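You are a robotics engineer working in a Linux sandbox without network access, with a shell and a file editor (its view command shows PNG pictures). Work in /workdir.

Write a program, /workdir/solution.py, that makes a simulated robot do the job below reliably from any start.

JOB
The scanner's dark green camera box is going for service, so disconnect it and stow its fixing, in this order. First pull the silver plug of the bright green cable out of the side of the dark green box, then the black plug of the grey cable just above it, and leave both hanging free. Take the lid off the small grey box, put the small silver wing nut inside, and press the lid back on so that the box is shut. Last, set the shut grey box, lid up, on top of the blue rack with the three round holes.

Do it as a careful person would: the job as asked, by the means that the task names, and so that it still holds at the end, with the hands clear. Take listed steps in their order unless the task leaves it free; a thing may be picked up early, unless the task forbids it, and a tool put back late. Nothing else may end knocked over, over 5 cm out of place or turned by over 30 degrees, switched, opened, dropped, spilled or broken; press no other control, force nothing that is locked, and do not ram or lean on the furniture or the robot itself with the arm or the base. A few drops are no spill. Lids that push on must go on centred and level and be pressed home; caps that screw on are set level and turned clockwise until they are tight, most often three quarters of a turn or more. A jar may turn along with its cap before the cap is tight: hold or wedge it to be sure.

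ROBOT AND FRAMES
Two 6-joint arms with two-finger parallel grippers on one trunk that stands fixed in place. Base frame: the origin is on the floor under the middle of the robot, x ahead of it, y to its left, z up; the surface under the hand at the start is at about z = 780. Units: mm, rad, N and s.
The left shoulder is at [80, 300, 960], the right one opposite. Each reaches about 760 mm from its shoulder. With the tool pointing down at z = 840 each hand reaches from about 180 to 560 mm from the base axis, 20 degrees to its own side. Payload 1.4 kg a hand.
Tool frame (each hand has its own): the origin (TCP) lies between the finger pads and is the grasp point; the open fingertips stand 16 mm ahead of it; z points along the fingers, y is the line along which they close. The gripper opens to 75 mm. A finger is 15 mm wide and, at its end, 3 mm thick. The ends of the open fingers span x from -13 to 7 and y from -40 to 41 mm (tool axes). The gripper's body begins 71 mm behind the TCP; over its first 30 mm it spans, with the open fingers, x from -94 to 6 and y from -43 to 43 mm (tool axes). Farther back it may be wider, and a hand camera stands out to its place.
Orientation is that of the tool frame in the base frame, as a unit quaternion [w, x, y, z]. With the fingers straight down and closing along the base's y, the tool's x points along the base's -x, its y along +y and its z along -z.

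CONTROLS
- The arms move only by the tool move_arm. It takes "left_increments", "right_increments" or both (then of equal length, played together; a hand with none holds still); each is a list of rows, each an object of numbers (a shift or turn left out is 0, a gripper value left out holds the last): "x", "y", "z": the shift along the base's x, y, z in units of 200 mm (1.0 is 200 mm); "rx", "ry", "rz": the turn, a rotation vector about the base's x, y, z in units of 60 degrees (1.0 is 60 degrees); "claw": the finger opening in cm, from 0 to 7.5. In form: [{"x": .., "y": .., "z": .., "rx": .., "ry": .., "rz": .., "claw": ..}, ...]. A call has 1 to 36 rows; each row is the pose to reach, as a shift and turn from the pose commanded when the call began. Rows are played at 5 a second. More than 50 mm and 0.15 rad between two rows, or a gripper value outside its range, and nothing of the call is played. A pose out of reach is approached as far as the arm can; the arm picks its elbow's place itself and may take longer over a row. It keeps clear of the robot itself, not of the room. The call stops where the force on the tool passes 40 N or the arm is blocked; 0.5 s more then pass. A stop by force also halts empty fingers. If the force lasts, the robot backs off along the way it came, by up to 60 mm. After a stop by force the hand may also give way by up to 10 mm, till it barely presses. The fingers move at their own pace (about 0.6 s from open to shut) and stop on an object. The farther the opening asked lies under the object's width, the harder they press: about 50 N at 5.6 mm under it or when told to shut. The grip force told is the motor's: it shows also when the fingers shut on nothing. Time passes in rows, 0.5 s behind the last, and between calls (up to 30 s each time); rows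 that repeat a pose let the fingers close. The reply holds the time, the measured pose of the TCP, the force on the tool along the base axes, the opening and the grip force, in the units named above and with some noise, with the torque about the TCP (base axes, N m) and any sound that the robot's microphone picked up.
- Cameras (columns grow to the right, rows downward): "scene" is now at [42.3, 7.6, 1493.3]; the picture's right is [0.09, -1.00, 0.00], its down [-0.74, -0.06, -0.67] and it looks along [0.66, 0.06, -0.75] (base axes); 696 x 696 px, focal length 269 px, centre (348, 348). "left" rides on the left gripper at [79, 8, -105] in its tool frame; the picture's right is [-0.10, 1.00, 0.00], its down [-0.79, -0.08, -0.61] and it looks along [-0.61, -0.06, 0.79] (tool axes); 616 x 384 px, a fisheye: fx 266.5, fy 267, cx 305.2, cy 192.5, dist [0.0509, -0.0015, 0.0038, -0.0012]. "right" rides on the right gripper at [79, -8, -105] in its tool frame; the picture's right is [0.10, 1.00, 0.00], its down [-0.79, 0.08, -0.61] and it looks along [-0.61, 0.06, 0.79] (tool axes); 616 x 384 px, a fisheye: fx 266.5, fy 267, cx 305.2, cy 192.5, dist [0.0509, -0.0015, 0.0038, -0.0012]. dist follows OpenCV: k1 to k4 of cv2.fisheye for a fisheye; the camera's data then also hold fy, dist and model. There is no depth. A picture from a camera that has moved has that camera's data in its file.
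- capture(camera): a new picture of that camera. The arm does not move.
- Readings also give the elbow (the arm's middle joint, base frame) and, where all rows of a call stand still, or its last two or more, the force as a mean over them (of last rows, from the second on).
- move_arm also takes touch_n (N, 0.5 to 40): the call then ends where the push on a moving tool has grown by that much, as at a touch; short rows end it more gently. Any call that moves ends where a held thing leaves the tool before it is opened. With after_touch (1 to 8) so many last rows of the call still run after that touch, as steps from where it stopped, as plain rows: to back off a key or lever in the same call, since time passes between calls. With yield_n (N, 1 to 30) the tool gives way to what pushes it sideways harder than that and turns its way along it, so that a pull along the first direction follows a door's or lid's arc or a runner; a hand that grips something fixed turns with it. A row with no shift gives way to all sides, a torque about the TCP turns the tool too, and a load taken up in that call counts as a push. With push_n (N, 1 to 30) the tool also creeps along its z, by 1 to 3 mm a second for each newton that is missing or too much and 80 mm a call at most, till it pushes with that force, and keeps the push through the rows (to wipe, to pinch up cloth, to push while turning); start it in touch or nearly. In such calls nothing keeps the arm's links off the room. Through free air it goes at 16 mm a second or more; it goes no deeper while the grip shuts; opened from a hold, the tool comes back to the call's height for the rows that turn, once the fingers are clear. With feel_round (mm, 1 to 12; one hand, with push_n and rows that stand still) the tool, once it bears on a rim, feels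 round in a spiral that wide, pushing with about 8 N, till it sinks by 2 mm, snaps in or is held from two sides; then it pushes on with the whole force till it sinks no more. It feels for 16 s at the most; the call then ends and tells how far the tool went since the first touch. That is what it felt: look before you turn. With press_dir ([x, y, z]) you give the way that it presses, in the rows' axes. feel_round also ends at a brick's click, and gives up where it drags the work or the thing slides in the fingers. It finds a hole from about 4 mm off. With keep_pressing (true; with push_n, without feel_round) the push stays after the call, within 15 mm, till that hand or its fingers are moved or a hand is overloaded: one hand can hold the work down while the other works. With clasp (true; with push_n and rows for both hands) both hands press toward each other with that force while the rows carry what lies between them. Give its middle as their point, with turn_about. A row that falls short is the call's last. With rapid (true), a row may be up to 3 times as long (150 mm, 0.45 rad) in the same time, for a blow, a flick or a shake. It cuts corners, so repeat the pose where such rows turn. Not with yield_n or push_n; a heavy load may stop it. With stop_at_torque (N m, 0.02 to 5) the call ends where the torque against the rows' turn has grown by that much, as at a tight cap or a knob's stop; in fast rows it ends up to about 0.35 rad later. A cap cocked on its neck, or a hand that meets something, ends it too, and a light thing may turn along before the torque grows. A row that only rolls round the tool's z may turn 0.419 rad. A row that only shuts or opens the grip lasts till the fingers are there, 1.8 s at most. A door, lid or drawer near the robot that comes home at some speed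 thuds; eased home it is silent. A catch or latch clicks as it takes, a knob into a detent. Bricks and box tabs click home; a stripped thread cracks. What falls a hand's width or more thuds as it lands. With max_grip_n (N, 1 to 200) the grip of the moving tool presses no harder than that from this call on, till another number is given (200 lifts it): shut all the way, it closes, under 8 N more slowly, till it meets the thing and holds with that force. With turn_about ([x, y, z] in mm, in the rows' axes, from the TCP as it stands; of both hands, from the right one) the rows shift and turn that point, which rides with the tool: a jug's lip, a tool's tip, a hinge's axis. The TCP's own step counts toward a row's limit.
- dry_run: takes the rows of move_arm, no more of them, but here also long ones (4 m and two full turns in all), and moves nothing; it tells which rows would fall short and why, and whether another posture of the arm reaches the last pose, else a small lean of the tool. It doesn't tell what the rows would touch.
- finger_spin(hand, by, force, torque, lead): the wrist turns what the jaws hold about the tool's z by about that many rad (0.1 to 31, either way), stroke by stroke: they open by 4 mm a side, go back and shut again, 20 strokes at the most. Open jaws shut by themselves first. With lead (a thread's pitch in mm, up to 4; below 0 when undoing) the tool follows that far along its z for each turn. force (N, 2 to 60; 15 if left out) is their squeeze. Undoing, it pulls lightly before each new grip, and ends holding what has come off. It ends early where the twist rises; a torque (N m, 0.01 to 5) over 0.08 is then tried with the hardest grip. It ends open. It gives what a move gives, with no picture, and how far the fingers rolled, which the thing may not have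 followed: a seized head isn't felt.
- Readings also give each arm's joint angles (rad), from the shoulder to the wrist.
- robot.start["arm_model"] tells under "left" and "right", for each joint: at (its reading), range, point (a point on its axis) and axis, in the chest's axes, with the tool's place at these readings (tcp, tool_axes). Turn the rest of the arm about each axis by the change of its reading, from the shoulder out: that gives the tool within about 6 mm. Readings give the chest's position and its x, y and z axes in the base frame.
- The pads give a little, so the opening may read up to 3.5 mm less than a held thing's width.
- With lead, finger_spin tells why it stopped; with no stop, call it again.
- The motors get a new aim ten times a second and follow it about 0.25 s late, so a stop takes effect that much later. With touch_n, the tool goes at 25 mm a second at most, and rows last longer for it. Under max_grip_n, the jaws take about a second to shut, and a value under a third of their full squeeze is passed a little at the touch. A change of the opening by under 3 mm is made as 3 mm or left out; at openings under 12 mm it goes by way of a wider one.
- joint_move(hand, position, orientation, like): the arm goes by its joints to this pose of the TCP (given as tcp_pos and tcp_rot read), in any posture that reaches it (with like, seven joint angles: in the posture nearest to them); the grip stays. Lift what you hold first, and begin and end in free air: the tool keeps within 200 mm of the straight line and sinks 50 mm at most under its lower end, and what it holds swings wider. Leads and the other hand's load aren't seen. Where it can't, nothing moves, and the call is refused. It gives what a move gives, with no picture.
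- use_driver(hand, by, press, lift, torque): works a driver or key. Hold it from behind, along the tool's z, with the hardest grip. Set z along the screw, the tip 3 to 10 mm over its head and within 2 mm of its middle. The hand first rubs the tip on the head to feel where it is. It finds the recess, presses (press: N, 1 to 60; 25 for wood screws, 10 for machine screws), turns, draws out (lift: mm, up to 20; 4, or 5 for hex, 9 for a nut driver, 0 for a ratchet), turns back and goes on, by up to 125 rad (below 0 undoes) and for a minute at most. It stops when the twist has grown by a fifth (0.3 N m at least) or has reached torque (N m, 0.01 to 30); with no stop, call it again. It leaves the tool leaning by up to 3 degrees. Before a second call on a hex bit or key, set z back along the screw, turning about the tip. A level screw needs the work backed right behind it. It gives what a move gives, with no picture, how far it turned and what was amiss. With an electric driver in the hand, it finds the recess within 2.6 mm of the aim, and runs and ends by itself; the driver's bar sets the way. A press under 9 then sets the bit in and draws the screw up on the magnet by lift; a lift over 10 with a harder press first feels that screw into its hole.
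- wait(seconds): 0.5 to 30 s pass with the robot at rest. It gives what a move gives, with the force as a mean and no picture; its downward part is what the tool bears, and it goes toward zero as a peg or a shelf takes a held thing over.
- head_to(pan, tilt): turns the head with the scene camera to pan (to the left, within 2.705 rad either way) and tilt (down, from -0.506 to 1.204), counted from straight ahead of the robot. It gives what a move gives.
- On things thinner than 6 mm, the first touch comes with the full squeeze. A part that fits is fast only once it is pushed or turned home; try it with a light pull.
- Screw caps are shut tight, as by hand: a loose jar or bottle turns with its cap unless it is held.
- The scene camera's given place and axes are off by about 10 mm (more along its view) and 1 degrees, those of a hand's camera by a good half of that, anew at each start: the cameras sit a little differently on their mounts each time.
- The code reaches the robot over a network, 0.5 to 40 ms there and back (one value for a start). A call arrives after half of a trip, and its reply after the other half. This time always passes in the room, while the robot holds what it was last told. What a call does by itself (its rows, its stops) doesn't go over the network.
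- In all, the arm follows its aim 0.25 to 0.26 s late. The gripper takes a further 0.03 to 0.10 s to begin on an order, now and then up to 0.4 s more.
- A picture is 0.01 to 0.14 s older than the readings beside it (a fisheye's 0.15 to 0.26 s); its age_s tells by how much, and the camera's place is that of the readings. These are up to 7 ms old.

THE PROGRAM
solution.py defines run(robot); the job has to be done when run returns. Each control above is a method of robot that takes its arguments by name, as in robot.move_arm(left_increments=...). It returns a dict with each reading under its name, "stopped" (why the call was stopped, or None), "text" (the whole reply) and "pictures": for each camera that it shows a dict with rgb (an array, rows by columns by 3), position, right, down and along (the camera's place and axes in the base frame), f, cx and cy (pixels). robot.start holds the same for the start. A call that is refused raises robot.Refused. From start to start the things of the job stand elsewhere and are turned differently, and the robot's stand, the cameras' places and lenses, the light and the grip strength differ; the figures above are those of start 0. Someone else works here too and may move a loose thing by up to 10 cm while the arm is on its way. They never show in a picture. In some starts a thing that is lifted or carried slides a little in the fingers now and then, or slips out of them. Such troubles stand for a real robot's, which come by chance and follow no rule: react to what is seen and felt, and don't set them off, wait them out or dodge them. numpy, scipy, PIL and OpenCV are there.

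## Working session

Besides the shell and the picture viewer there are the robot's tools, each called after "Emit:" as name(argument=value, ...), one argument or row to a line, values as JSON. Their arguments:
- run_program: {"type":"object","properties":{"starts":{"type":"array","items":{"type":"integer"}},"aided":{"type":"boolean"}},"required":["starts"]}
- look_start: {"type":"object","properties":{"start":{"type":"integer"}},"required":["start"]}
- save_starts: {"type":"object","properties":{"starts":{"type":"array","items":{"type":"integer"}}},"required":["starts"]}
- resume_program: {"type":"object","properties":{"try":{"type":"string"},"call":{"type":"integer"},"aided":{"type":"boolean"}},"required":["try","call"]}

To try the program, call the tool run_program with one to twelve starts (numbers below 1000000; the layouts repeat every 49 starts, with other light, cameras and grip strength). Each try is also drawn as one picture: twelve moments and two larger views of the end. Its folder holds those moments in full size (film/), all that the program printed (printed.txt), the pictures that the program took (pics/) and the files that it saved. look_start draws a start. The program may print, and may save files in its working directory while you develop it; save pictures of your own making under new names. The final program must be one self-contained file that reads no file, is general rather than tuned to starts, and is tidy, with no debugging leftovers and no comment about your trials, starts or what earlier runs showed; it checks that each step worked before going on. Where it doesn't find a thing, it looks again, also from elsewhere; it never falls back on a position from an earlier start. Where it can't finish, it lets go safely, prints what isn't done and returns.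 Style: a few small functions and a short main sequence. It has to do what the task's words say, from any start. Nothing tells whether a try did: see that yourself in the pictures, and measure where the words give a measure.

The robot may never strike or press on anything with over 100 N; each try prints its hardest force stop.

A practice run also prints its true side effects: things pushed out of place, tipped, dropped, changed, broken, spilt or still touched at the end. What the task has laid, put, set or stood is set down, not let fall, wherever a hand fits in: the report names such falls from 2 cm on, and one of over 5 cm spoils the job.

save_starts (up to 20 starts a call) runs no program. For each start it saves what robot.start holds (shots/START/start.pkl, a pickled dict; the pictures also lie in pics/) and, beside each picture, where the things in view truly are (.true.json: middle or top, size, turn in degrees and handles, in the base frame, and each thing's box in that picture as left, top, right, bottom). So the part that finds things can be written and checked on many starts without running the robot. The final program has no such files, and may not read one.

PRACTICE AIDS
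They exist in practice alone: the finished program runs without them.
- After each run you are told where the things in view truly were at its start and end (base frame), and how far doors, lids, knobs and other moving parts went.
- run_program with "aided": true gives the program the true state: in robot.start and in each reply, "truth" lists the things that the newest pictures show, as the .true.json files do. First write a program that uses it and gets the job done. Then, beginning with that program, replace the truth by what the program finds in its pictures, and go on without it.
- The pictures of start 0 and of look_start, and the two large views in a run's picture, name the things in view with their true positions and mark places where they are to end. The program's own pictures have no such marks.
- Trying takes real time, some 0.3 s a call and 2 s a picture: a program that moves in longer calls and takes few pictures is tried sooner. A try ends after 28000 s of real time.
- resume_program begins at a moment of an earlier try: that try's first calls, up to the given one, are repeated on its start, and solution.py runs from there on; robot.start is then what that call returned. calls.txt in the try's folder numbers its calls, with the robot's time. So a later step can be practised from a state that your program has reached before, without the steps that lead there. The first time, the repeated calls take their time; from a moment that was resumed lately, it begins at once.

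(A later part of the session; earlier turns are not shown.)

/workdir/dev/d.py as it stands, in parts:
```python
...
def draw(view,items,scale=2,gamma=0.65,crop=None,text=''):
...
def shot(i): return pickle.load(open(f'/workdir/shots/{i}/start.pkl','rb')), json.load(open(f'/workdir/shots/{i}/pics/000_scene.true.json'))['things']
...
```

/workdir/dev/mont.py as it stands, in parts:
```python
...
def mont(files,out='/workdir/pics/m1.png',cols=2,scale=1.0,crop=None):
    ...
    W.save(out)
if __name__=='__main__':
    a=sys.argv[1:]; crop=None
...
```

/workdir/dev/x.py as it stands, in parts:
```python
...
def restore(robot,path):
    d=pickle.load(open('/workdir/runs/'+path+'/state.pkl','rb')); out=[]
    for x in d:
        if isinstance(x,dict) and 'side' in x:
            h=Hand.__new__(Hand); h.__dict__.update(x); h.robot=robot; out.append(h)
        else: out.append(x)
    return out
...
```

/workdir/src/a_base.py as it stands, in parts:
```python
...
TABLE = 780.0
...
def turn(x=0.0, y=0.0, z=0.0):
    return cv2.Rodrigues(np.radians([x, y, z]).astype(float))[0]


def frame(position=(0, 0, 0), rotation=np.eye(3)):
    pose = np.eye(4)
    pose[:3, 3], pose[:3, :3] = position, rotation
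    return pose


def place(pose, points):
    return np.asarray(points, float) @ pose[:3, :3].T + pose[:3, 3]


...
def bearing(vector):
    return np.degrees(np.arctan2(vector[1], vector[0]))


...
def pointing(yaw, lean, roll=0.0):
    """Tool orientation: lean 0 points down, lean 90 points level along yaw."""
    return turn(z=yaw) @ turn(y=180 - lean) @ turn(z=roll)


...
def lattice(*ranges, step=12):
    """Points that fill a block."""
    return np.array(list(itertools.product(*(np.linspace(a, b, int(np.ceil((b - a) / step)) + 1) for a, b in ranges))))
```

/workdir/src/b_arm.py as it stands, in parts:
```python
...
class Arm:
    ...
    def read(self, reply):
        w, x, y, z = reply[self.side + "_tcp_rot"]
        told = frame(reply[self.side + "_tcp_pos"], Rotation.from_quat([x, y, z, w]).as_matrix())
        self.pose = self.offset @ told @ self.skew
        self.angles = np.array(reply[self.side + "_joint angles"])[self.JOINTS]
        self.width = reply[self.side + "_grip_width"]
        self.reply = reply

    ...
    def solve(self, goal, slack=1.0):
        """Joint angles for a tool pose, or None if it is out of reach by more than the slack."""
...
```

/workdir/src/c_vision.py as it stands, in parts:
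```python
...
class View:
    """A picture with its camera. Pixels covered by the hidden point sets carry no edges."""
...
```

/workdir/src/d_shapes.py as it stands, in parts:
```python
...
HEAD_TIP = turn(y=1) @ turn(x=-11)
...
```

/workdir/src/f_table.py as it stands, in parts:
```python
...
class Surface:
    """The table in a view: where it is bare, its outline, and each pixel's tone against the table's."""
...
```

```bash
cd /workdir; for f in d n1 pv tab t1; do echo "#### $f"; cat dev/$f.py; done; python3 dev/tab.py; ls runs shots
```

```text
#### d
import sys, glob, json, time; sys.path.insert(0,'/workdir/dev')
for _f in sorted(glob.glob('/workdir/src/*.py'))+['/workdir/dev/x.py']: exec(compile(open(_f).read(),_f,'exec'))
from mont import mont
def draw(view,items,scale=2,gamma=0.65,crop=None,text=''):
    im=cv2.resize((255*(view.rgb/255)**gamma).astype(np.uint8),None,fx=scale,fy=scale,interpolation=cv2.INTER_CUBIC)
    for (sh,T),c in zip(items,((255,0,0),(0,255,0),(255,255,0),(0,255,255),(255,0,255))*3):
        P=place(T,sh.edges(place(inv(T),view.pose[:3,3]))[0][:,0] if hasattr(sh,'edges') else sh)
        for u in (view.project(P)+.5)*scale-.5:
            if np.abs(u).max()<1e4: cv2.circle(im,(int(round(u[0])),int(round(u[1]))),1 if scale>=2 else 0,c,-1)
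    if crop:
        if len(crop)==2:
            sh,T=items[0]; P=place(T,sh.edges(place(inv(T),view.pose[:3,3]))[0][:,0] if hasattr(sh,'edges') else sh); m=view.project(P).mean(0)
            x=int(np.clip(m[0]-crop[0]/2,0,view.rgb.shape[1]-crop[0])); y=int(np.clip(m[1]-crop[1]/2,0,view.rgb.shape[0]-crop[1])); crop=(x,y,x+crop[0],y+crop[1])
        a=[int(c*scale) for c in crop]; im=im[a[1]:a[3],a[0]:a[2]].copy()
    cv2.putText(im,text,(3,12),0,.42,(255,255,0),1)
    return im
def shot(i): return pickle.load(open(f'/workdir/shots/{i}/start.pkl','rb')), json.load(open(f'/workdir/shots/{i}/pics/000_scene.true.json'))['things']
def bundle(views,make,par,psig,spans=(6,4,3,2,2),research=True):
    """views: list of [view, guess, spread, offset]; make(par)->list of shapes"""
    par=np.array(par,float); p0=par.copy()
    for it,span in enumerate(spans):
        C=[]
        shs=make(par); ds=[make(par+np.eye(len(par))[k]*.05) for k in range(len(par))]
        H=np.diag(1/np.array(psig,float)**2); g=H@(p0-par); back=[]
        for V in views:
            v,G,sp,off=V
            if off is None or (research and it<2): off=V[3]=search(v,shs[0],G,np.array(sp,float))
            T=nudged(G,off); eye=place(inv(T),v.pose[:3,3]); A=[];B=[];r=[]
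            for si,sh in enumerate(shs):
                E,sg=sh.edges(eye); px,n=v.drawn(place(T,E)); st=np.arange(-span,span+.1,.25)[:,None]
                c=signed(v.contrast(sh.channel,px+st[...,None]*n,n),sg); pk=c[1:-1]*(c[1:-1]>=np.maximum(c[2:],c[:-2])); k=np.argmax(pk*np.exp(-.5*(st[1:-1]/span)**2),0)
                w=np.clip(pk[k,np.arange(len(E))]/.04-.5,0,1); d=st[1:-1][k][:,0]; w=w/np.sqrt(1+(d*3/span)**2)
                P=np.vstack([p for p,_ in sh.parts]); Jp=[]
                own=[]
                for e in E:
                    t=unit(e[1]-e[0]); s=(P-e[0])@t; dd=norm(P-e[0]-s[:,None]*t,axis=1)
                    own.append((np.argmin(dd+1e3*(s>0)),np.argmin(dd+1e3*(s<=0))))
                own=np.array(own); la=norm(P[own[:,0]]-E[:,0],axis=1); lb=norm(P[own[:,1]]-E[:,0],axis=1); f=(la/(la+lb+1e-9))[:,None]
                for dsh in ds:
                    D=np.vstack([p for p,_ in dsh[si].parts])-P
                    Jp.append(((v.project(place(T,E[:,0]+D[own[:,0]]*(1-f)+D[own[:,1]]*f))-px)*n).sum(1)/.05)
                Jo=[((v.project(place(nudged(G,off+np.eye(6)[k]*.01),E[:,0]))-px)*n).sum(1)/.01 for k in range(6)]
                A.append(np.array(Jp).T*w[:,None]);B.append(np.array(Jo).T*w[:,None]);r.append(d*w)
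            A=np.vstack(A+[np.zeros((6,len(par)))]);B=np.vstack(B+[np.diag(1/np.array(sp,float))]);r=np.concatenate(r+[-off/sp])
            Bi=np.linalg.pinv(B); Ar=A-B@(Bi@A); H+=Ar.T@Ar; g+=Ar.T@r; back.append((V,Bi,A,r))
        dp=np.linalg.solve(H,g); par+=dp
        for V,Bi,A,r in back: V[3]=V[3]+Bi@(r-A@dp)
        print(span,par,np.mean([np.std(b[3]) for b in back]).round(2))
    return par
def loadpic(f):
    from PIL import Image
    p=json.load(open(f.rsplit('.',1)[0]+'.json')); p['rgb']=np.array(Image.open(f).convert('RGB')); return p
def surveys():
    out=[]
    for d in sorted(glob.glob('/workdir/runs/0[12]*/log.pkl')):
        if int(d.split('/')[3][:3])>=15:
            for tag,r in pickle.load(open(d,'rb')):
                if tag=='survey': out.append((d.split('/')[3],r['pictures']['scene'],r['truth']))
    return out+[(f's{i}',shot(i)[0]['pictures']['scene'],shot(i)[1]) for i in range(35)]
#### n1
exec(open('/workdir/dev/d.py').read()); exec(open('/workdir/dev/h15.py').read())
def nutviews():
    for d in sorted(glob.glob('/workdir/runs/034*/state.pkl')):
        name=d.split('/')[3]; H={h.side:h for h in restore(None,name)}; L=pickle.load(open(f'/workdir/runs/{name}/log.pkl','rb'))
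        for tag,r in L:
            if tag=='nut':
                s,p=list(r['pictures'].items())[0]; h=H[s]; v=View(p,r['pose']@h.camera,[place(r['pose'],f) for f in h.fingers])
                yield name,v,upright(tpose(truth(r,'wing nut')),780)
WING = np.array([[x, y, z] for x, z in ((6, 9.5), (17, 19.5)) for y in (-1.2, 1.2)])
NUT = Shape("tone", 1.2, (disc(0, 3.6, (9, 9)), -1), (WING, 0), (WING * [-1, 1, 1], 0))
def seg(view,seeds,thr=0.1):
    tone=np.log(np.nan_to_num(view.channels['tone'],nan=1e-3)).astype(np.float32)
    rough=cv2.morphologyEx(tone,cv2.MORPH_GRADIENT,np.ones((3,3)))
    px=view.project(seeds); med=np.nanmedian(sample(rough,px))
    even=(rough<max(thr,2.5*med))&~view.colours['blue']&~view.colours['red']&np.isfinite(view.channels['tone'])
    labels=cv2.connectedComponents(cv2.erode(np.uint8(even),np.ones((3,3))),connectivity=4)[1]
    votes=np.bincount(map_coordinates(labels,px.T[::-1],order=0)); bare=labels==1+np.argmax(votes[1:])
    table=cv2.fillConvexPoly(np.zeros(bare.shape,np.uint8),cv2.convexHull(np.argwhere(bare)[:,::-1]),1)>0
    level=cv2.blur(tone*bare,(91,91))/(cv2.blur(np.float32(bare),(91,91))+1e-6)
    return bare,table,tone-level,med
def nuts(view,near,span=170,level=780):
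    light=np.log(cv2.GaussianBlur(view.rgb.max(2),(0,0),1)+10)+0*view.channels['tone']
    def at(points): return sample(light,view.project(points))
    grid=np.stack(np.meshgrid(*[np.arange(-span,span,1.)+c for c in near[:2]],level+9),-1).reshape(-1,3)
    ring=np.array([turn(z=a)[:,0] for a in range(0,360,45)])
    hole=np.nan_to_num(np.sort([at(grid+5*r)-at(grid+1.5*r) for r in ring],0)[:4].mean(0))
    out=[]
    for _ in range(6):
        k=np.argmax(hole); c=grid[k]; s=hole[k]; hole[norm(grid-c,axis=1)<25]=0
        strips=np.array([[[e*(7+t),y,1.4+.9*t] for t in range(9) for e in(1,-1)] for y in(-2.4,0,2.4)])
        w=[np.nan_to_num(abs(np.array([-.5,1,-.5])@at(c+strips@turn(z=a).T))).mean() for a in range(0,180,4)]
        out.append((s,max(w)-np.median(w),frame([*c[:2],level],turn(z=4*np.argmax(w)))))
    return out
def nuts(view,near,span=170,level=780):
    light=np.log(cv2.GaussianBlur(view.rgb,(0,0),1)+10)+0*view.channels['tone'][...,None]
    def at(points,c): return sample(light[...,c],view.project(points))
    grid=np.stack(np.meshgrid(*[np.arange(-span,span,1.)+c for c in near[:2]],level+9),-1).reshape(-1,3)
    grid=grid[unit(view.pose[:3,3]-grid)[:,2]>.4]
    ring=np.array([turn(z=a)[:,0] for a in range(0,360,45)])
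    hole=np.sort(np.nan_to_num([at(grid+5*r,2)-at(grid+1.5*r,2) for r in ring]),0)[:3].mean(0)
    out=[]
    for _ in range(6):
        k=np.argmax(hole); c=grid[k]; s=hole[k]; hole[norm(grid-c,axis=1)<25]=0
        strips=np.array([[[e*(8+t),y,2.3+.9*t] for t in range(9) for e in(1,-1)] for y in(-2.4,0,2.4)])
        w=[np.nan_to_num(abs(np.array([-.5,1,-.5])@at(c+strips@turn(z=a).T,1))).mean() for a in range(0,180,4)]
        out.append((s,max(w)-np.median(w),frame([*c[:2],level],turn(z=4*np.argmax(w)))))
    return out
#### pv
import sys; sys.path.insert(0,'/workdir/dev')
from mont import *
import numpy as np, cv2
a=sys.argv[1:]; crop=None
if ',' in a[2]: crop=tuple(map(int,a.pop(2).split(',')))
ims=[]
for f in a[2:]:
    im=Image.open(f).convert('RGB')
    if crop: im=im.crop(crop)
    im=(255*(np.array(im)/255)**.65).astype(np.uint8); im=cv2.resize(im,None,fx=float(a[1]),fy=float(a[1]),interpolation=cv2.INTER_AREA if float(a[1])<1 else cv2.INTER_CUBIC)
    cv2.putText(im,f.replace('runs/','').replace('/pics','').replace('.png','').replace('.jpg','')[-40:],(3,12),0,.4,(255,255,0),1); ims.append(im)
mont(ims,cols=int(a[0]))
#### tab
import json,pickle,glob,os
for i in sorted(int(x) for x in os.listdir('shots')):
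    s=pickle.load(open(f'shots/{i}/start.pkl','rb'))
    t=json.load(open(f'shots/{i}/pics/000_scene.true.json'))['things']
    print(i, s['head pan, tilt'], s['left_tcp_pos'], s['right_tcp_pos'], s['chest position'], s['pictures']['scene']['f'])
    print('   ', ' | '.join(f"{x['name']} {[int(c) for c in x['centre']]} {x.get('yaw','')}" for x in sorted(t,key=lambda x:x['name']) if x['name'] in('data plug','trigger plug','parts box','wing nut','blue component rack')))
#### t1
from vis import *
from mont import mont
s=pickle.load(open('../shots/0/start.pkl','rb'))
C={c:calibrate(s['pictures'][c],c)[0] for c in('left','right')}
for c in C:
    print(c,pr(C[c]))
    M=np.mean([inv(toolpose(x,c))@View(x['pictures'][c]).pose for x in (pickle.load(open(f'../shots/{i}/start.pkl','rb')) for i in range(35))],0); print(M.round(4), pr(M))
for f,k,w in (('003',0,75),('003',1,75),('003',4,0),('003',5,0),('004',1,49.3),('004',2,49.3),('004',4,75),('006',1,0)):
    t,r=pickle.load(open(f'../runs/{f}_start0/log.pkl','rb'))[k]
    for c,p in r['pictures'].items():
        T,q=calibrate(p,c,w); print(f,c,w,pr(T),round(q,2))
L=pickle.load(open('../runs/007_start0/log.pkl','rb'))
ims=[]
for (t,r),c,parts in ((L[1],'left',[BODY,LID]),(L[2],'right',[LID,BODY])):
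    v=View(r['pictures'][c]); tp=v.pose@inv(nominal(c)); v.pose=tp@C[c]
    R=turn([0,0,-44])@turn([0,17,0]); T=frame([410,-25,853]+R[:,2]*22.5,R)
    T,q,E=fit_solid(v,parts,T,(10,10,10,4,4,4),spans=(25,12,6,3,2))
    print(c,pr(T),q,'tool in box',pr(inv(T)@tp@frame(R=tool(0,90).T if c=='left' else np.eye(3))))
    ims.append(draw(v,[apply(T,E[:,0])]))
mont(ims,crop=(200,100,1040,560))
0 [0.086, 0.841] [396.4, 297.6, 885.8] [399.0, -296.6, 884.5] [0.0, 0.1, 959.9] 268.7
    blue component rack [733, -178, 830] 160.0 | data plug [650, 276, 1226] -120.0 | parts box [460, -152, 802] -90.0 | parts box [460, 298, 802] -90.0 | trigger plug [659, 281, 1268] -120.0 | wing nut [542, -19, 790] 50.0
1 [0.11, 0.78] [396.1, 297.7, 885.6] [396.7, -299.9, 884.1] [-0.2, -0.1, 959.9] 319.6
    blue component rack [591, -80, 830] 110.0 | data plug [600, 226, 1226] -120.0 | parts box [348, -50, 802] -90.0 | parts box [348, 400, 802] -90.0 | trigger plug [609, 231, 1268] -120.0 | wing nut [393, 142, 790] -44.0
2 [-0.007, 0.819] [398.9, 301.1, 884.8] [397.8, -299.2, 884.4] [0.1, -0.2, 959.9] 324.8
    blue component rack [780, -261, 830] -153.0 | data plug [650, 226, 1226] -120.0 | parts box [460, -205, 802] -90.0 | parts box [460, 245, 802] -90.0 | trigger plug [659, 231, 1268] -120.0 | wing nut [472, -71, 790] 54.0
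3 [-0.086, 0.791] [399.4, 297.9, 885.4] [397.3, -300.1, 884.2] [-0.1, 0.1, 959.9] 274.2
    blue component rack [706, -293, 830] 90.0 | data plug [700, 176, 1226] -120.0 | parts box [461, -100, 802] -90.0 | parts box [461, 350, 802] -90.0 | trigger plug [709, 181, 1268] -120.0 | wing nut [568, 76, 790] -82.0
4 [-0.045, 0.744] [396.4, 297.3, 885.5] [395.7, -298.9, 884.0] [0.0, 0.1, 959.9] 273.8
    blue component rack [667, -184, 830] -14.0 | data plug [650, 276, 1226] -120.0 | parts box [460, 32, 802] -90.0 | parts box [460, 482, 802] -90.0 | trigger plug [659, 281, 1268] -120.0 | wing nut [447, 193, 790] 170.0
5 [-0.044, 0.646] [396.6, 297.5, 884.9] [396.9, -298.6, 884.1] [-0.1, -0.1, 959.9] 270.3
    blue component rack [831, -197, 830] 125.0 | data plug [700, 276, 1226] -120.0 | parts box [550, 0, 802] -90.0 | parts box [550, 450, 802] -90.0 | trigger plug [709, 281, 1268] -120.0
6 [0.199, 0.707] [399.7, 300.7, 885.6] [393.7, -302.0, 884.4] [-0.0, 0.1, 960.2] 283.1
    blue component rack [640, -4, 830] 78.0 | data plug [650, 276, 1226] -120.0 | parts box [460, 119, 802] -90.0 | parts box [460, 569, 802] -90.0 | trigger plug [659, 281, 1268] -120.0 | wing nut [493, 251, 790] -93.0
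7 [-0.093, 0.78] [395.3, 297.6, 889.3] [397.5, -300.0, 884.6] [0.0, -0.1, 960.0] 311.9
    blue component rack [700, -155, 830] -137.0 | data plug [650, 176, 1226] -120.0 | parts box [460, -22, 802] -90.0 | parts box [460, 428, 802] -90.0 | trigger plug [659, 181, 1268] -120.0 | wing nut [461, 128, 790] 7.0
8 [-0.059, 0.81] [397.2, 298.2, 885.2] [397.3, -299.1, 883.9] [-0.1, 0.1, 960.1] 333.6
    blue component rack [714, -304, 830] -58.0 | data plug [650, 176, 1226] -120.0 | parts box [460, -247, 802] -90.0 | parts box [460, 203, 802] -90.0 | trigger plug [659, 181, 1268] -120.0 | wing nut [594, -49, 790] -77.0
9 [0.054, 0.803] [397.9, 297.8, 885.6] [398.9, -299.7, 884.4] [0.1, 0.1, 960.0] 356.9
    blue component rack [739, -214, 830] -92.0 | data plug [550, 226, 1226] -120.0 | parts box [439, -50, 802] -90.0 | parts box [439, 400, 802] -90.0 | trigger plug [559, 231, 1268] -120.0 | wing nut [432, 56, 790] 63.0
10 [-0.059, 0.796] [396.7, 298.0, 885.0] [397.8, -299.3, 884.4] [-0.0, 0.0, 960.1] 335.8
    blue component rack [663, -185, 830] -127.0 | data plug [600, 176, 1226] -120.0 | parts box [327, -100, 802] -90.0 | parts box [327, 350, 802] -90.0 | trigger plug [609, 181, 1268] -120.0 | wing nut [363, 79, 790] -44.0
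11 [0.173, 0.675] [394.7, 300.4, 893.8] [398.0, -300.0, 884.2] [-0.0, 0.1, 960.0] 291.8
    blue component rack [743, -9, 830] 135.0 | data plug [650, 276, 1226] -120.0 | parts box [460, 81, 802] -90.0 | parts box [460, 531, 802] -90.0 | trigger plug [659, 281, 1268] -120.0 | wing nut [558, 258, 790] -45.0
12 [0.143, 0.778] [393.8, 297.4, 893.0] [396.3, -299.9, 884.4] [-0.0, -0.3, 960.0] 329.4
    blue component rack [777, -280, 830] -70.0 | data plug [650, 226, 1226] -120.0 | parts box [460, -164, 802] -90.0 | parts box [460, 286, 802] -90.0 | trigger plug [659, 231, 1268] -120.0 | wing nut [504, -88, 790] 180.0
13 [-0.595, 0.705] [398.3, 299.9, 884.3] [397.8, -302.5, 884.1] [-0.1, 0.0, 960.0] 294.2
    blue component rack [511, -663, 830] 47.0 | data plug [655, -335, 1226] -165.0 | parts box [366, -436, 802] -135.0 | parts box [684, -118, 802] -135.0 | trigger plug [665, -338, 1268] -165.0 | wing nut [477, -320, 790] -57.0
14 [0.066, 0.656] [397.7, 297.3, 885.5] [397.7, -299.6, 884.6] [0.2, -0.2, 959.9] 341.8
    blue component rack [662, -203, 830] 4.0 | data plug [650, 226, 1226] -120.0 | parts box [499, -50, 802] -90.0 | parts box [499, 400, 802] -90.0 | trigger plug [659, 231, 1268] -120.0 | wing nut [524, 103, 790] -93.0
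15 [-0.089, 0.728] [398.0, 297.7, 884.9] [398.6, -299.3, 884.1] [0.1, -0.2, 960.1] 294.4
    blue component rack [652, -109, 830] 144.0 | data plug [650, 176, 1226] -120.0 | parts box [383, -100, 802] -90.0 | parts box [383, 350, 802] -90.0 | trigger plug [659, 181, 1268] -120.0 | wing nut [385, 89, 790] 133.0
16 [0.073, 0.817] [396.0, 297.1, 887.9] [396.1, -299.9, 884.0] [0.0, -0.0, 960.0] 318.6
    blue component rack [717, -244, 830] 74.0 | data plug [650, 276, 1226] -120.0 | parts box [460, -136, 802] -90.0 | parts box [460, 314, 802] -90.0 | trigger plug [659, 281, 1268] -120.0 | wing nut [518, -110, 790] 90.0
17 [-0.127, 0.721] [397.1, 297.9, 885.1] [397.9, -299.0, 884.3] [-0.1, 0.0, 960.2] 342.0
    blue component rack [656, -324, 830] -16.0 | data plug [650, 176, 1226] -120.0 | parts box [499, -100, 802] -90.0 | parts box [499, 350, 802] -90.0 | trigger plug [659, 181, 1268] -120.0 | wing nut [458, 69, 790] 92.0
18 [0.028, 0.829] [396.5, 298.0, 884.9] [397.1, -297.6, 884.0] [-0.2, 0.1, 960.1] 287.1
    blue component rack [759, -278, 830] -23.0 | data plug [650, 276, 1226] -120.0 | parts box [460, -137, 802] -90.0 | parts box [460, 313, 802] -90.0 | trigger plug [659, 281, 1268] -120.0 | wing nut [479, -23, 790] -46.0
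19 [-0.01, 0.712] [394.1, 298.0, 892.2] [398.0, -299.9, 884.4] [0.1, 0.2, 959.8] 344.7
    blue component rack [741, -227, 830] -12.0 | data plug [650, 176, 1226] -120.0 | parts box [408, -100, 802] -90.0 | parts box [408, 350, 802] -90.0 | trigger plug [659, 181, 1268] -120.0 | wing nut [498, 12, 790] 23.0
20 [-0.087, 0.789] [396.2, 297.2, 888.7] [306.5, -299.1, 884.5] [-0.2, 0.1, 960.0] 295.7
    blue component rack [580, -332, 830] -3.0 | data plug [650, 226, 1226] -120.0 | parts box [460, -183, 802] -90.0 | parts box [460, 267, 802] -90.0 | trigger plug [659, 231, 1268] -120.0 | wing nut [383, -77, 790] -152.0
21 [0.077, 0.684] [398.7, 297.9, 885.2] [397.9, -299.1, 884.0] [-0.0, 0.1, 960.0] 344.2
    blue component rack [662, -191, 830] -93.0 | data plug [650, 276, 1226] -120.0 | parts box [460, -151, 802] -90.0 | parts box [460, 299, 802] -90.0 | trigger plug [659, 281, 1268] -120.0 | wing nut [504, -5, 790] -150.0
22 [-0.033, 0.764] [398.0, 301.2, 885.2] [397.9, -298.5, 884.4] [0.2, -0.1, 960.0] 274.5
    blue component rack [667, -91, 830] 147.0 | data plug [600, 226, 1226] -120.0 | parts box [348, -50, 802] -90.0 | parts box [348, 400, 802] -90.0 | trigger plug [609, 231, 1268] -120.0 | wing nut [436, 153, 790] -160.0
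23 [-0.03, 0.705] [398.2, 298.0, 884.7] [395.5, -300.0, 884.4] [0.0, 0.0, 959.9] 293.9
    blue component rack [708, -67, 830] 107.0 | data plug [600, 226, 1226] -120.0 | parts box [495, -50, 802] -90.0 | parts box [495, 400, 802] -90.0 | trigger plug [609, 231, 1268] -120.0 | wing nut [425, 24, 790] -55.0
24 [-0.049, 0.81] [395.9, 298.1, 887.2] [398.5, -299.1, 884.5] [0.0, -0.1, 960.2] 345.4
    blue component rack [642, -211, 830] -72.0 | data plug [650, 226, 1226] -120.0 | parts box [460, 37, 802] -90.0 | parts box [460, 487, 802] -90.0 | trigger plug [659, 231, 1268] -120.0 | wing nut [427, 215, 790] -81.0
25 [-0.056, 0.796] [398.0, 297.3, 885.3] [399.2, -299.7, 884.6] [0.2, 0.2, 960.0] 344.3
    blue component rack [689, -47, 830] 113.0 | data plug [700, 226, 1226] -120.0 | parts box [476, -50, 802] -90.0 | parts box [476, 400, 802] -90.0 | trigger plug [709, 231, 1268] -120.0 | wing nut [472, 77, 790] 3.0
26 [0.105, 0.773] [398.5, 297.4, 885.6] [398.0, -299.4, 884.7] [0.1, 0.1, 960.1] 302.2
    blue component rack [732, -121, 830] -67.0 | data plug [650, 226, 1226] -120.0 | parts box [460, 55, 802] -90.0 | parts box [460, 505, 802] -90.0 | trigger plug [659, 231, 1268] -120.0 | wing nut [494, 146, 790] 166.0
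27 [-0.016, 0.824] [398.7, 298.8, 885.4] [397.6, -299.6, 884.3] [0.1, -0.0, 960.0] 316.0
    blue component rack [569, -143, 830] 119.0 | data plug [600, 226, 1226] -120.0 | parts box [332, -50, 802] -90.0 | parts box [332, 400, 802] -90.0 | trigger plug [609, 231, 1268] -120.0 | wing nut [310, 147, 790] -72.0
28 [0.141, 0.705] [396.6, 297.8, 884.6] [396.9, -297.1, 884.3] [0.0, 0.1, 960.2] 299.7
    blue component rack [733, -139, 830] -106.0 | data plug [650, 276, 1226] -120.0 | parts box [488, 0, 802] -90.0 | parts box [488, 450, 802] -90.0 | trigger plug [659, 281, 1268] -120.0 | wing nut [519, 135, 790] -16.0
29 [0.668, 0.787] [398.5, 299.9, 884.7] [398.0, -299.9, 884.3] [-0.1, 0.1, 960.0] 334.3
    blue component rack [735, 352, 830] 42.0 | data plug [335, 655, 1226] -75.0 | parts box [419, 348, 802] -45.0 | trigger plug [338, 665, 1268] -75.0 | wing nut [296, 419, 790] -110.0
30 [0.063, 0.808] [396.6, 298.3, 885.3] [398.3, -298.2, 884.4] [-0.0, 0.0, 959.9] 263.1
    blue component rack [716, -156, 830] -119.0 | data plug [650, 226, 1226] -120.0 | parts box [460, 72, 802] -90.0 | parts box [460, 522, 802] -90.0 | trigger plug [659, 231, 1268] -120.0 | wing nut [409, 160, 790] 158.0
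31 [0.122, 0.782] [397.1, 297.1, 885.2] [398.5, -298.9, 884.6] [0.2, 0.2, 959.9] 277.2
    blue component rack [639, -178, 830] 172.0 | data plug [700, 226, 1226] -120.0 | parts box [510, 21, 802] -90.0 | parts box [510, 471, 802] -90.0 | trigger plug [709, 231, 1268] -120.0 | wing nut [599, 234, 790] -140.0
32 [0.187, 0.798] [396.6, 298.9, 884.7] [399.2, -298.6, 884.2] [0.2, 0.2, 959.9] 271.5
    blue component rack [648, -63, 830] -103.0 | data plug [650, 226, 1226] -120.0 | parts box [403, -50, 802] -90.0 | parts box [403, 400, 802] -90.0 | trigger plug [659, 231, 1268] -120.0 | wing nut [481, 75, 790] -72.0
33 [-0.002, 0.745] [397.9, 297.5, 885.3] [398.3, -299.4, 884.5] [-0.2, 0.1, 960.0] 330.2
    blue component rack [776, -206, 830] 171.0 | data plug [700, 226, 1226] -120.0 | parts box [510, 22, 802] -90.0 | parts box [510, 472, 802] -90.0 | trigger plug [709, 231, 1268] -120.0 | wing nut [426, 230, 790] 151.0
34 [-0.11, 0.705] [397.1, 300.6, 886.1] [398.0, -300.4, 885.2] [0.2, 0.1, 960.0] 305.4
    blue component rack [565, -302, 830] 23.0 | data plug [600, 226, 1226] -120.0 | parts box [410, -80, 802] -90.0 | parts box [410, 370, 802] -90.0 | trigger plug [609, 231, 1268] -120.0 | wing nut [479, 134, 790] 164.0
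runs:
003_start0
004_start0
005_start0
006_start0
007_start0
008_start0
009_start0
010_start0
011_start0
012_start0
013_start0
014_start0
015_start0
015_start4
016_start0
017_start13
017_start16
017_start29
017_start3
018_start29
019_start29
020_start13
020_start27
020_start29
020_start3
021_start0
022_start0
023_start0
024_start0
025_start0
026_start0
027_start0
028_start0
029_start0
030_start0
031_start0
032_start0
033_start0
034_start1
034_start11
034_start13
034_start17
034_start23
034_start31
034_start5
034_start8

shots:
0
1
10
11
12
13
14
15
16
17
18
19
2
20
21
22
23
24
25
26
27
28
29
3
30
31
32
33
34
4
5
6
7
8
9
```

View /workdir/start0/pics/000_scene.png

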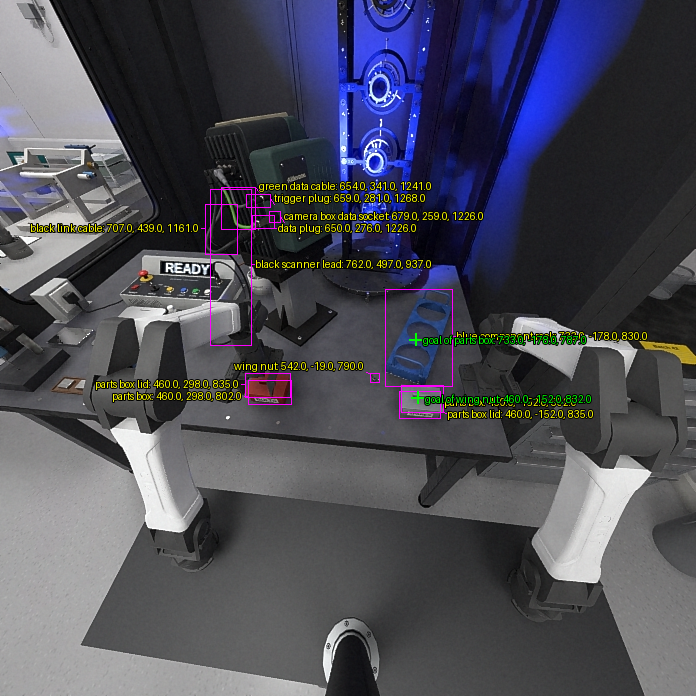

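```bash
cd /workdir; cat dev/mont.py; cat > dev/s1.py <<'E'
exec(open('/workdir/dev/d.py').read())
def surveys34():
    for d in sorted(glob.glob('/workdir/runs/034*/log.pkl')):
        r=pickle.load(open(d,'rb'))[0][1]
        yield d.split('/')[3],r
if __name__=='__main__':
  ims=[]
  for name,r in list(surveys34())[:6]:
    v=View(r['pictures']['scene']); S=r['scanner']; ahead=bearing(S[:3,0])+30
    room=frame([*S[:2,3],TABLE],turn(z=ahead))
    s=Surface(v,place(room,lattice((-280,-100),(-350,0),(0,0))))
    im=(255*(v.rgb/255)**.65).astype(np.uint8)
    m=s.whole&~s.bare
    e=cv2.morphologyEx(np.uint8(m),cv2.MORPH_GRADIENT,np.ones((2,2)))>0
    im[e]=(255,255,0); im=im[130:530,20:680].copy(); cv2.putText(im,name,(3,12),0,.45,(255,0,0),1); ims.append(im)
  mont(ims,cols=2)
E
python3 dev/s1.py
```

```text
import sys
from PIL import Image, ImageDraw
def mont(files,out='/workdir/pics/m1.png',cols=2,scale=1.0,crop=None):
    ims=[]
    for f in files:
        im=Image.open(f).convert('RGB') if isinstance(f,str) else Image.fromarray(f)
        if crop: im=im.crop(crop)
        im=im.resize((int(im.width*scale),int(im.height*scale)),Image.LANCZOS)
        if isinstance(f,str): ImageDraw.Draw(im).text((3,3),'/'.join(f.split('/')[-3::2]),fill=(255,255,0))
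        ims.append(im)
    w=max(i.width for i in ims);h=max(i.height for i in ims)
    W=Image.new('RGB',(w*cols,h*((len(ims)+cols-1)//cols)))
    for k,i in enumerate(ims): W.paste(i,(w*(k%cols),h*(k//cols)))
    W.save(out)
if __name__=='__main__':
    a=sys.argv[1:]; crop=None
    if ',' in a[2]: crop=tuple(map(int,a.pop(2).split(',')))
    mont(a[2:],cols=int(a[0]),scale=float(a[1]),crop=crop)
```

View /workdir/pics/m1.png

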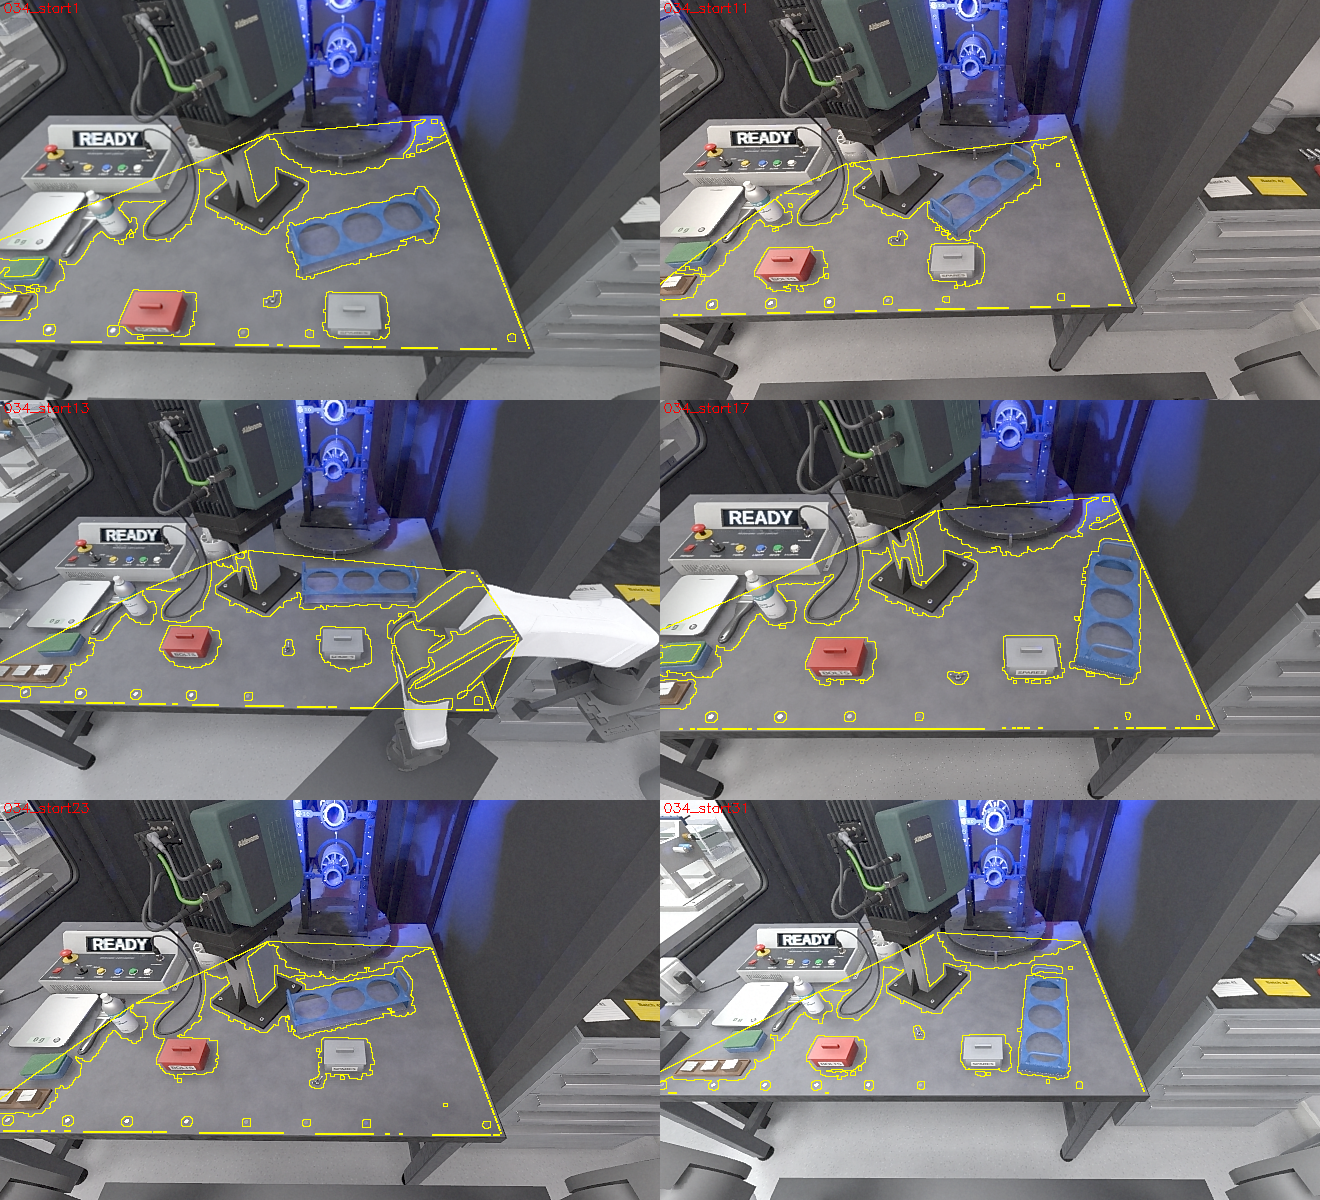

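```bash
cd /workdir; cat > dev/s2.py <<'E'
exec(open('/workdir/dev/s1.py').read().split("if __name__")[0])
s,t=shot(0)
class R: start=s
a=Arm(R,'left'); print(a.points,a.axes,a.limits,a.rest,a.home,place(inv(a.home),a.points),sep='\n')
t0=time.time(); a.solve(frame([900,0,800])); print(time.time()-t0)
t0=time.time(); a.solve(frame([500,100,850],pointing(0,30))); print(time.time()-t0)
ims=[]
B=np.vstack([lattice((30,265),(-37,150),(-91,150),step=25)@HEAD_TIP.T, lattice((70,200),(40,170),(-200,-91),step=25), lattice((90,180),(70,170),(-446,-200),step=25)])
for name,r in list(surveys34())[:8:4]:
    v=View(r['pictures']['scene']); ims.append(draw(v,[(B,r['scanner'])],crop=(130,60,438,400)))
for name in ('034_start1','034_start11','034_start17','034_start8'):
    H={h.side:h for h in restore(None,name)}; L=pickle.load(open(f'/workdir/runs/{name}/log.pkl','rb'))
    r=[r for tag,r in L if tag=='box'][3]; sd,p=list(r['pictures'].items())[0]
    v=View(p,r['pose']@H[sd].camera); ims.append(draw(v,[(B,L[0][1]['scanner'])],scale=1))
mont(ims,cols=2)
E
python3 dev/s2.py; ls runs/020_start3/ runs/020_start3/pics
```

```text
[[  60.   300.1  919. ]
 [  80.   300.   959.9]
 [ 198.6  299.4 1195.8]
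 [ 441.   298.2 1125.9]
 [ 480.3  298.  1051.8]
 [ 440.7  298.1 1016.6]]
[[ 0.  0. -1.]
 [ 0.  1.  0.]
 [ 0.  1.  0.]
 [ 0.  1.  0.]
 [ 1. -0. -0.]
 [ 0.  0.  1.]]
[[-2.6  3. ]
 [-1.5  2.1]
 [ 0.   3.1]
 [-1.5  1.5]
 [ 0.   3.1]
 [-2.1  2.1]]
[ 0.   0.5  1.6  1.1  1.6 -0. ]
[[ -1.    0.   -0.  396.3]
 [  0.    1.   -0.  297.8]
 [  0.   -0.   -1.  885.7]
 [  0.    0.    0.    1. ]]
[[ 336.4   -0.9  -32.4]
 [ 316.5   -1.   -73.3]
 [ 198.6   -1.7 -309.6]
 [ -44.    -0.3 -240.3]
 [ -83.5    0.2 -166.3]
 [ -44.     0.1 -131. ]]
0.004828929901123047
0.0007498264312744141
runs/020_start3/:
calls.txt
film
film.png
log.pkl
pics
printed.txt
solution.py

runs/020_start3/pics:
000_left.json
000_left.png
000_right.json
000_right.png
000_scene.json
000_scene.png
007_left.json
007_left.png
011_left.json
011_left.png
023_left.json
023_left.png
028_left.json
028_left.png
046_scene.json
046_scene.png
```

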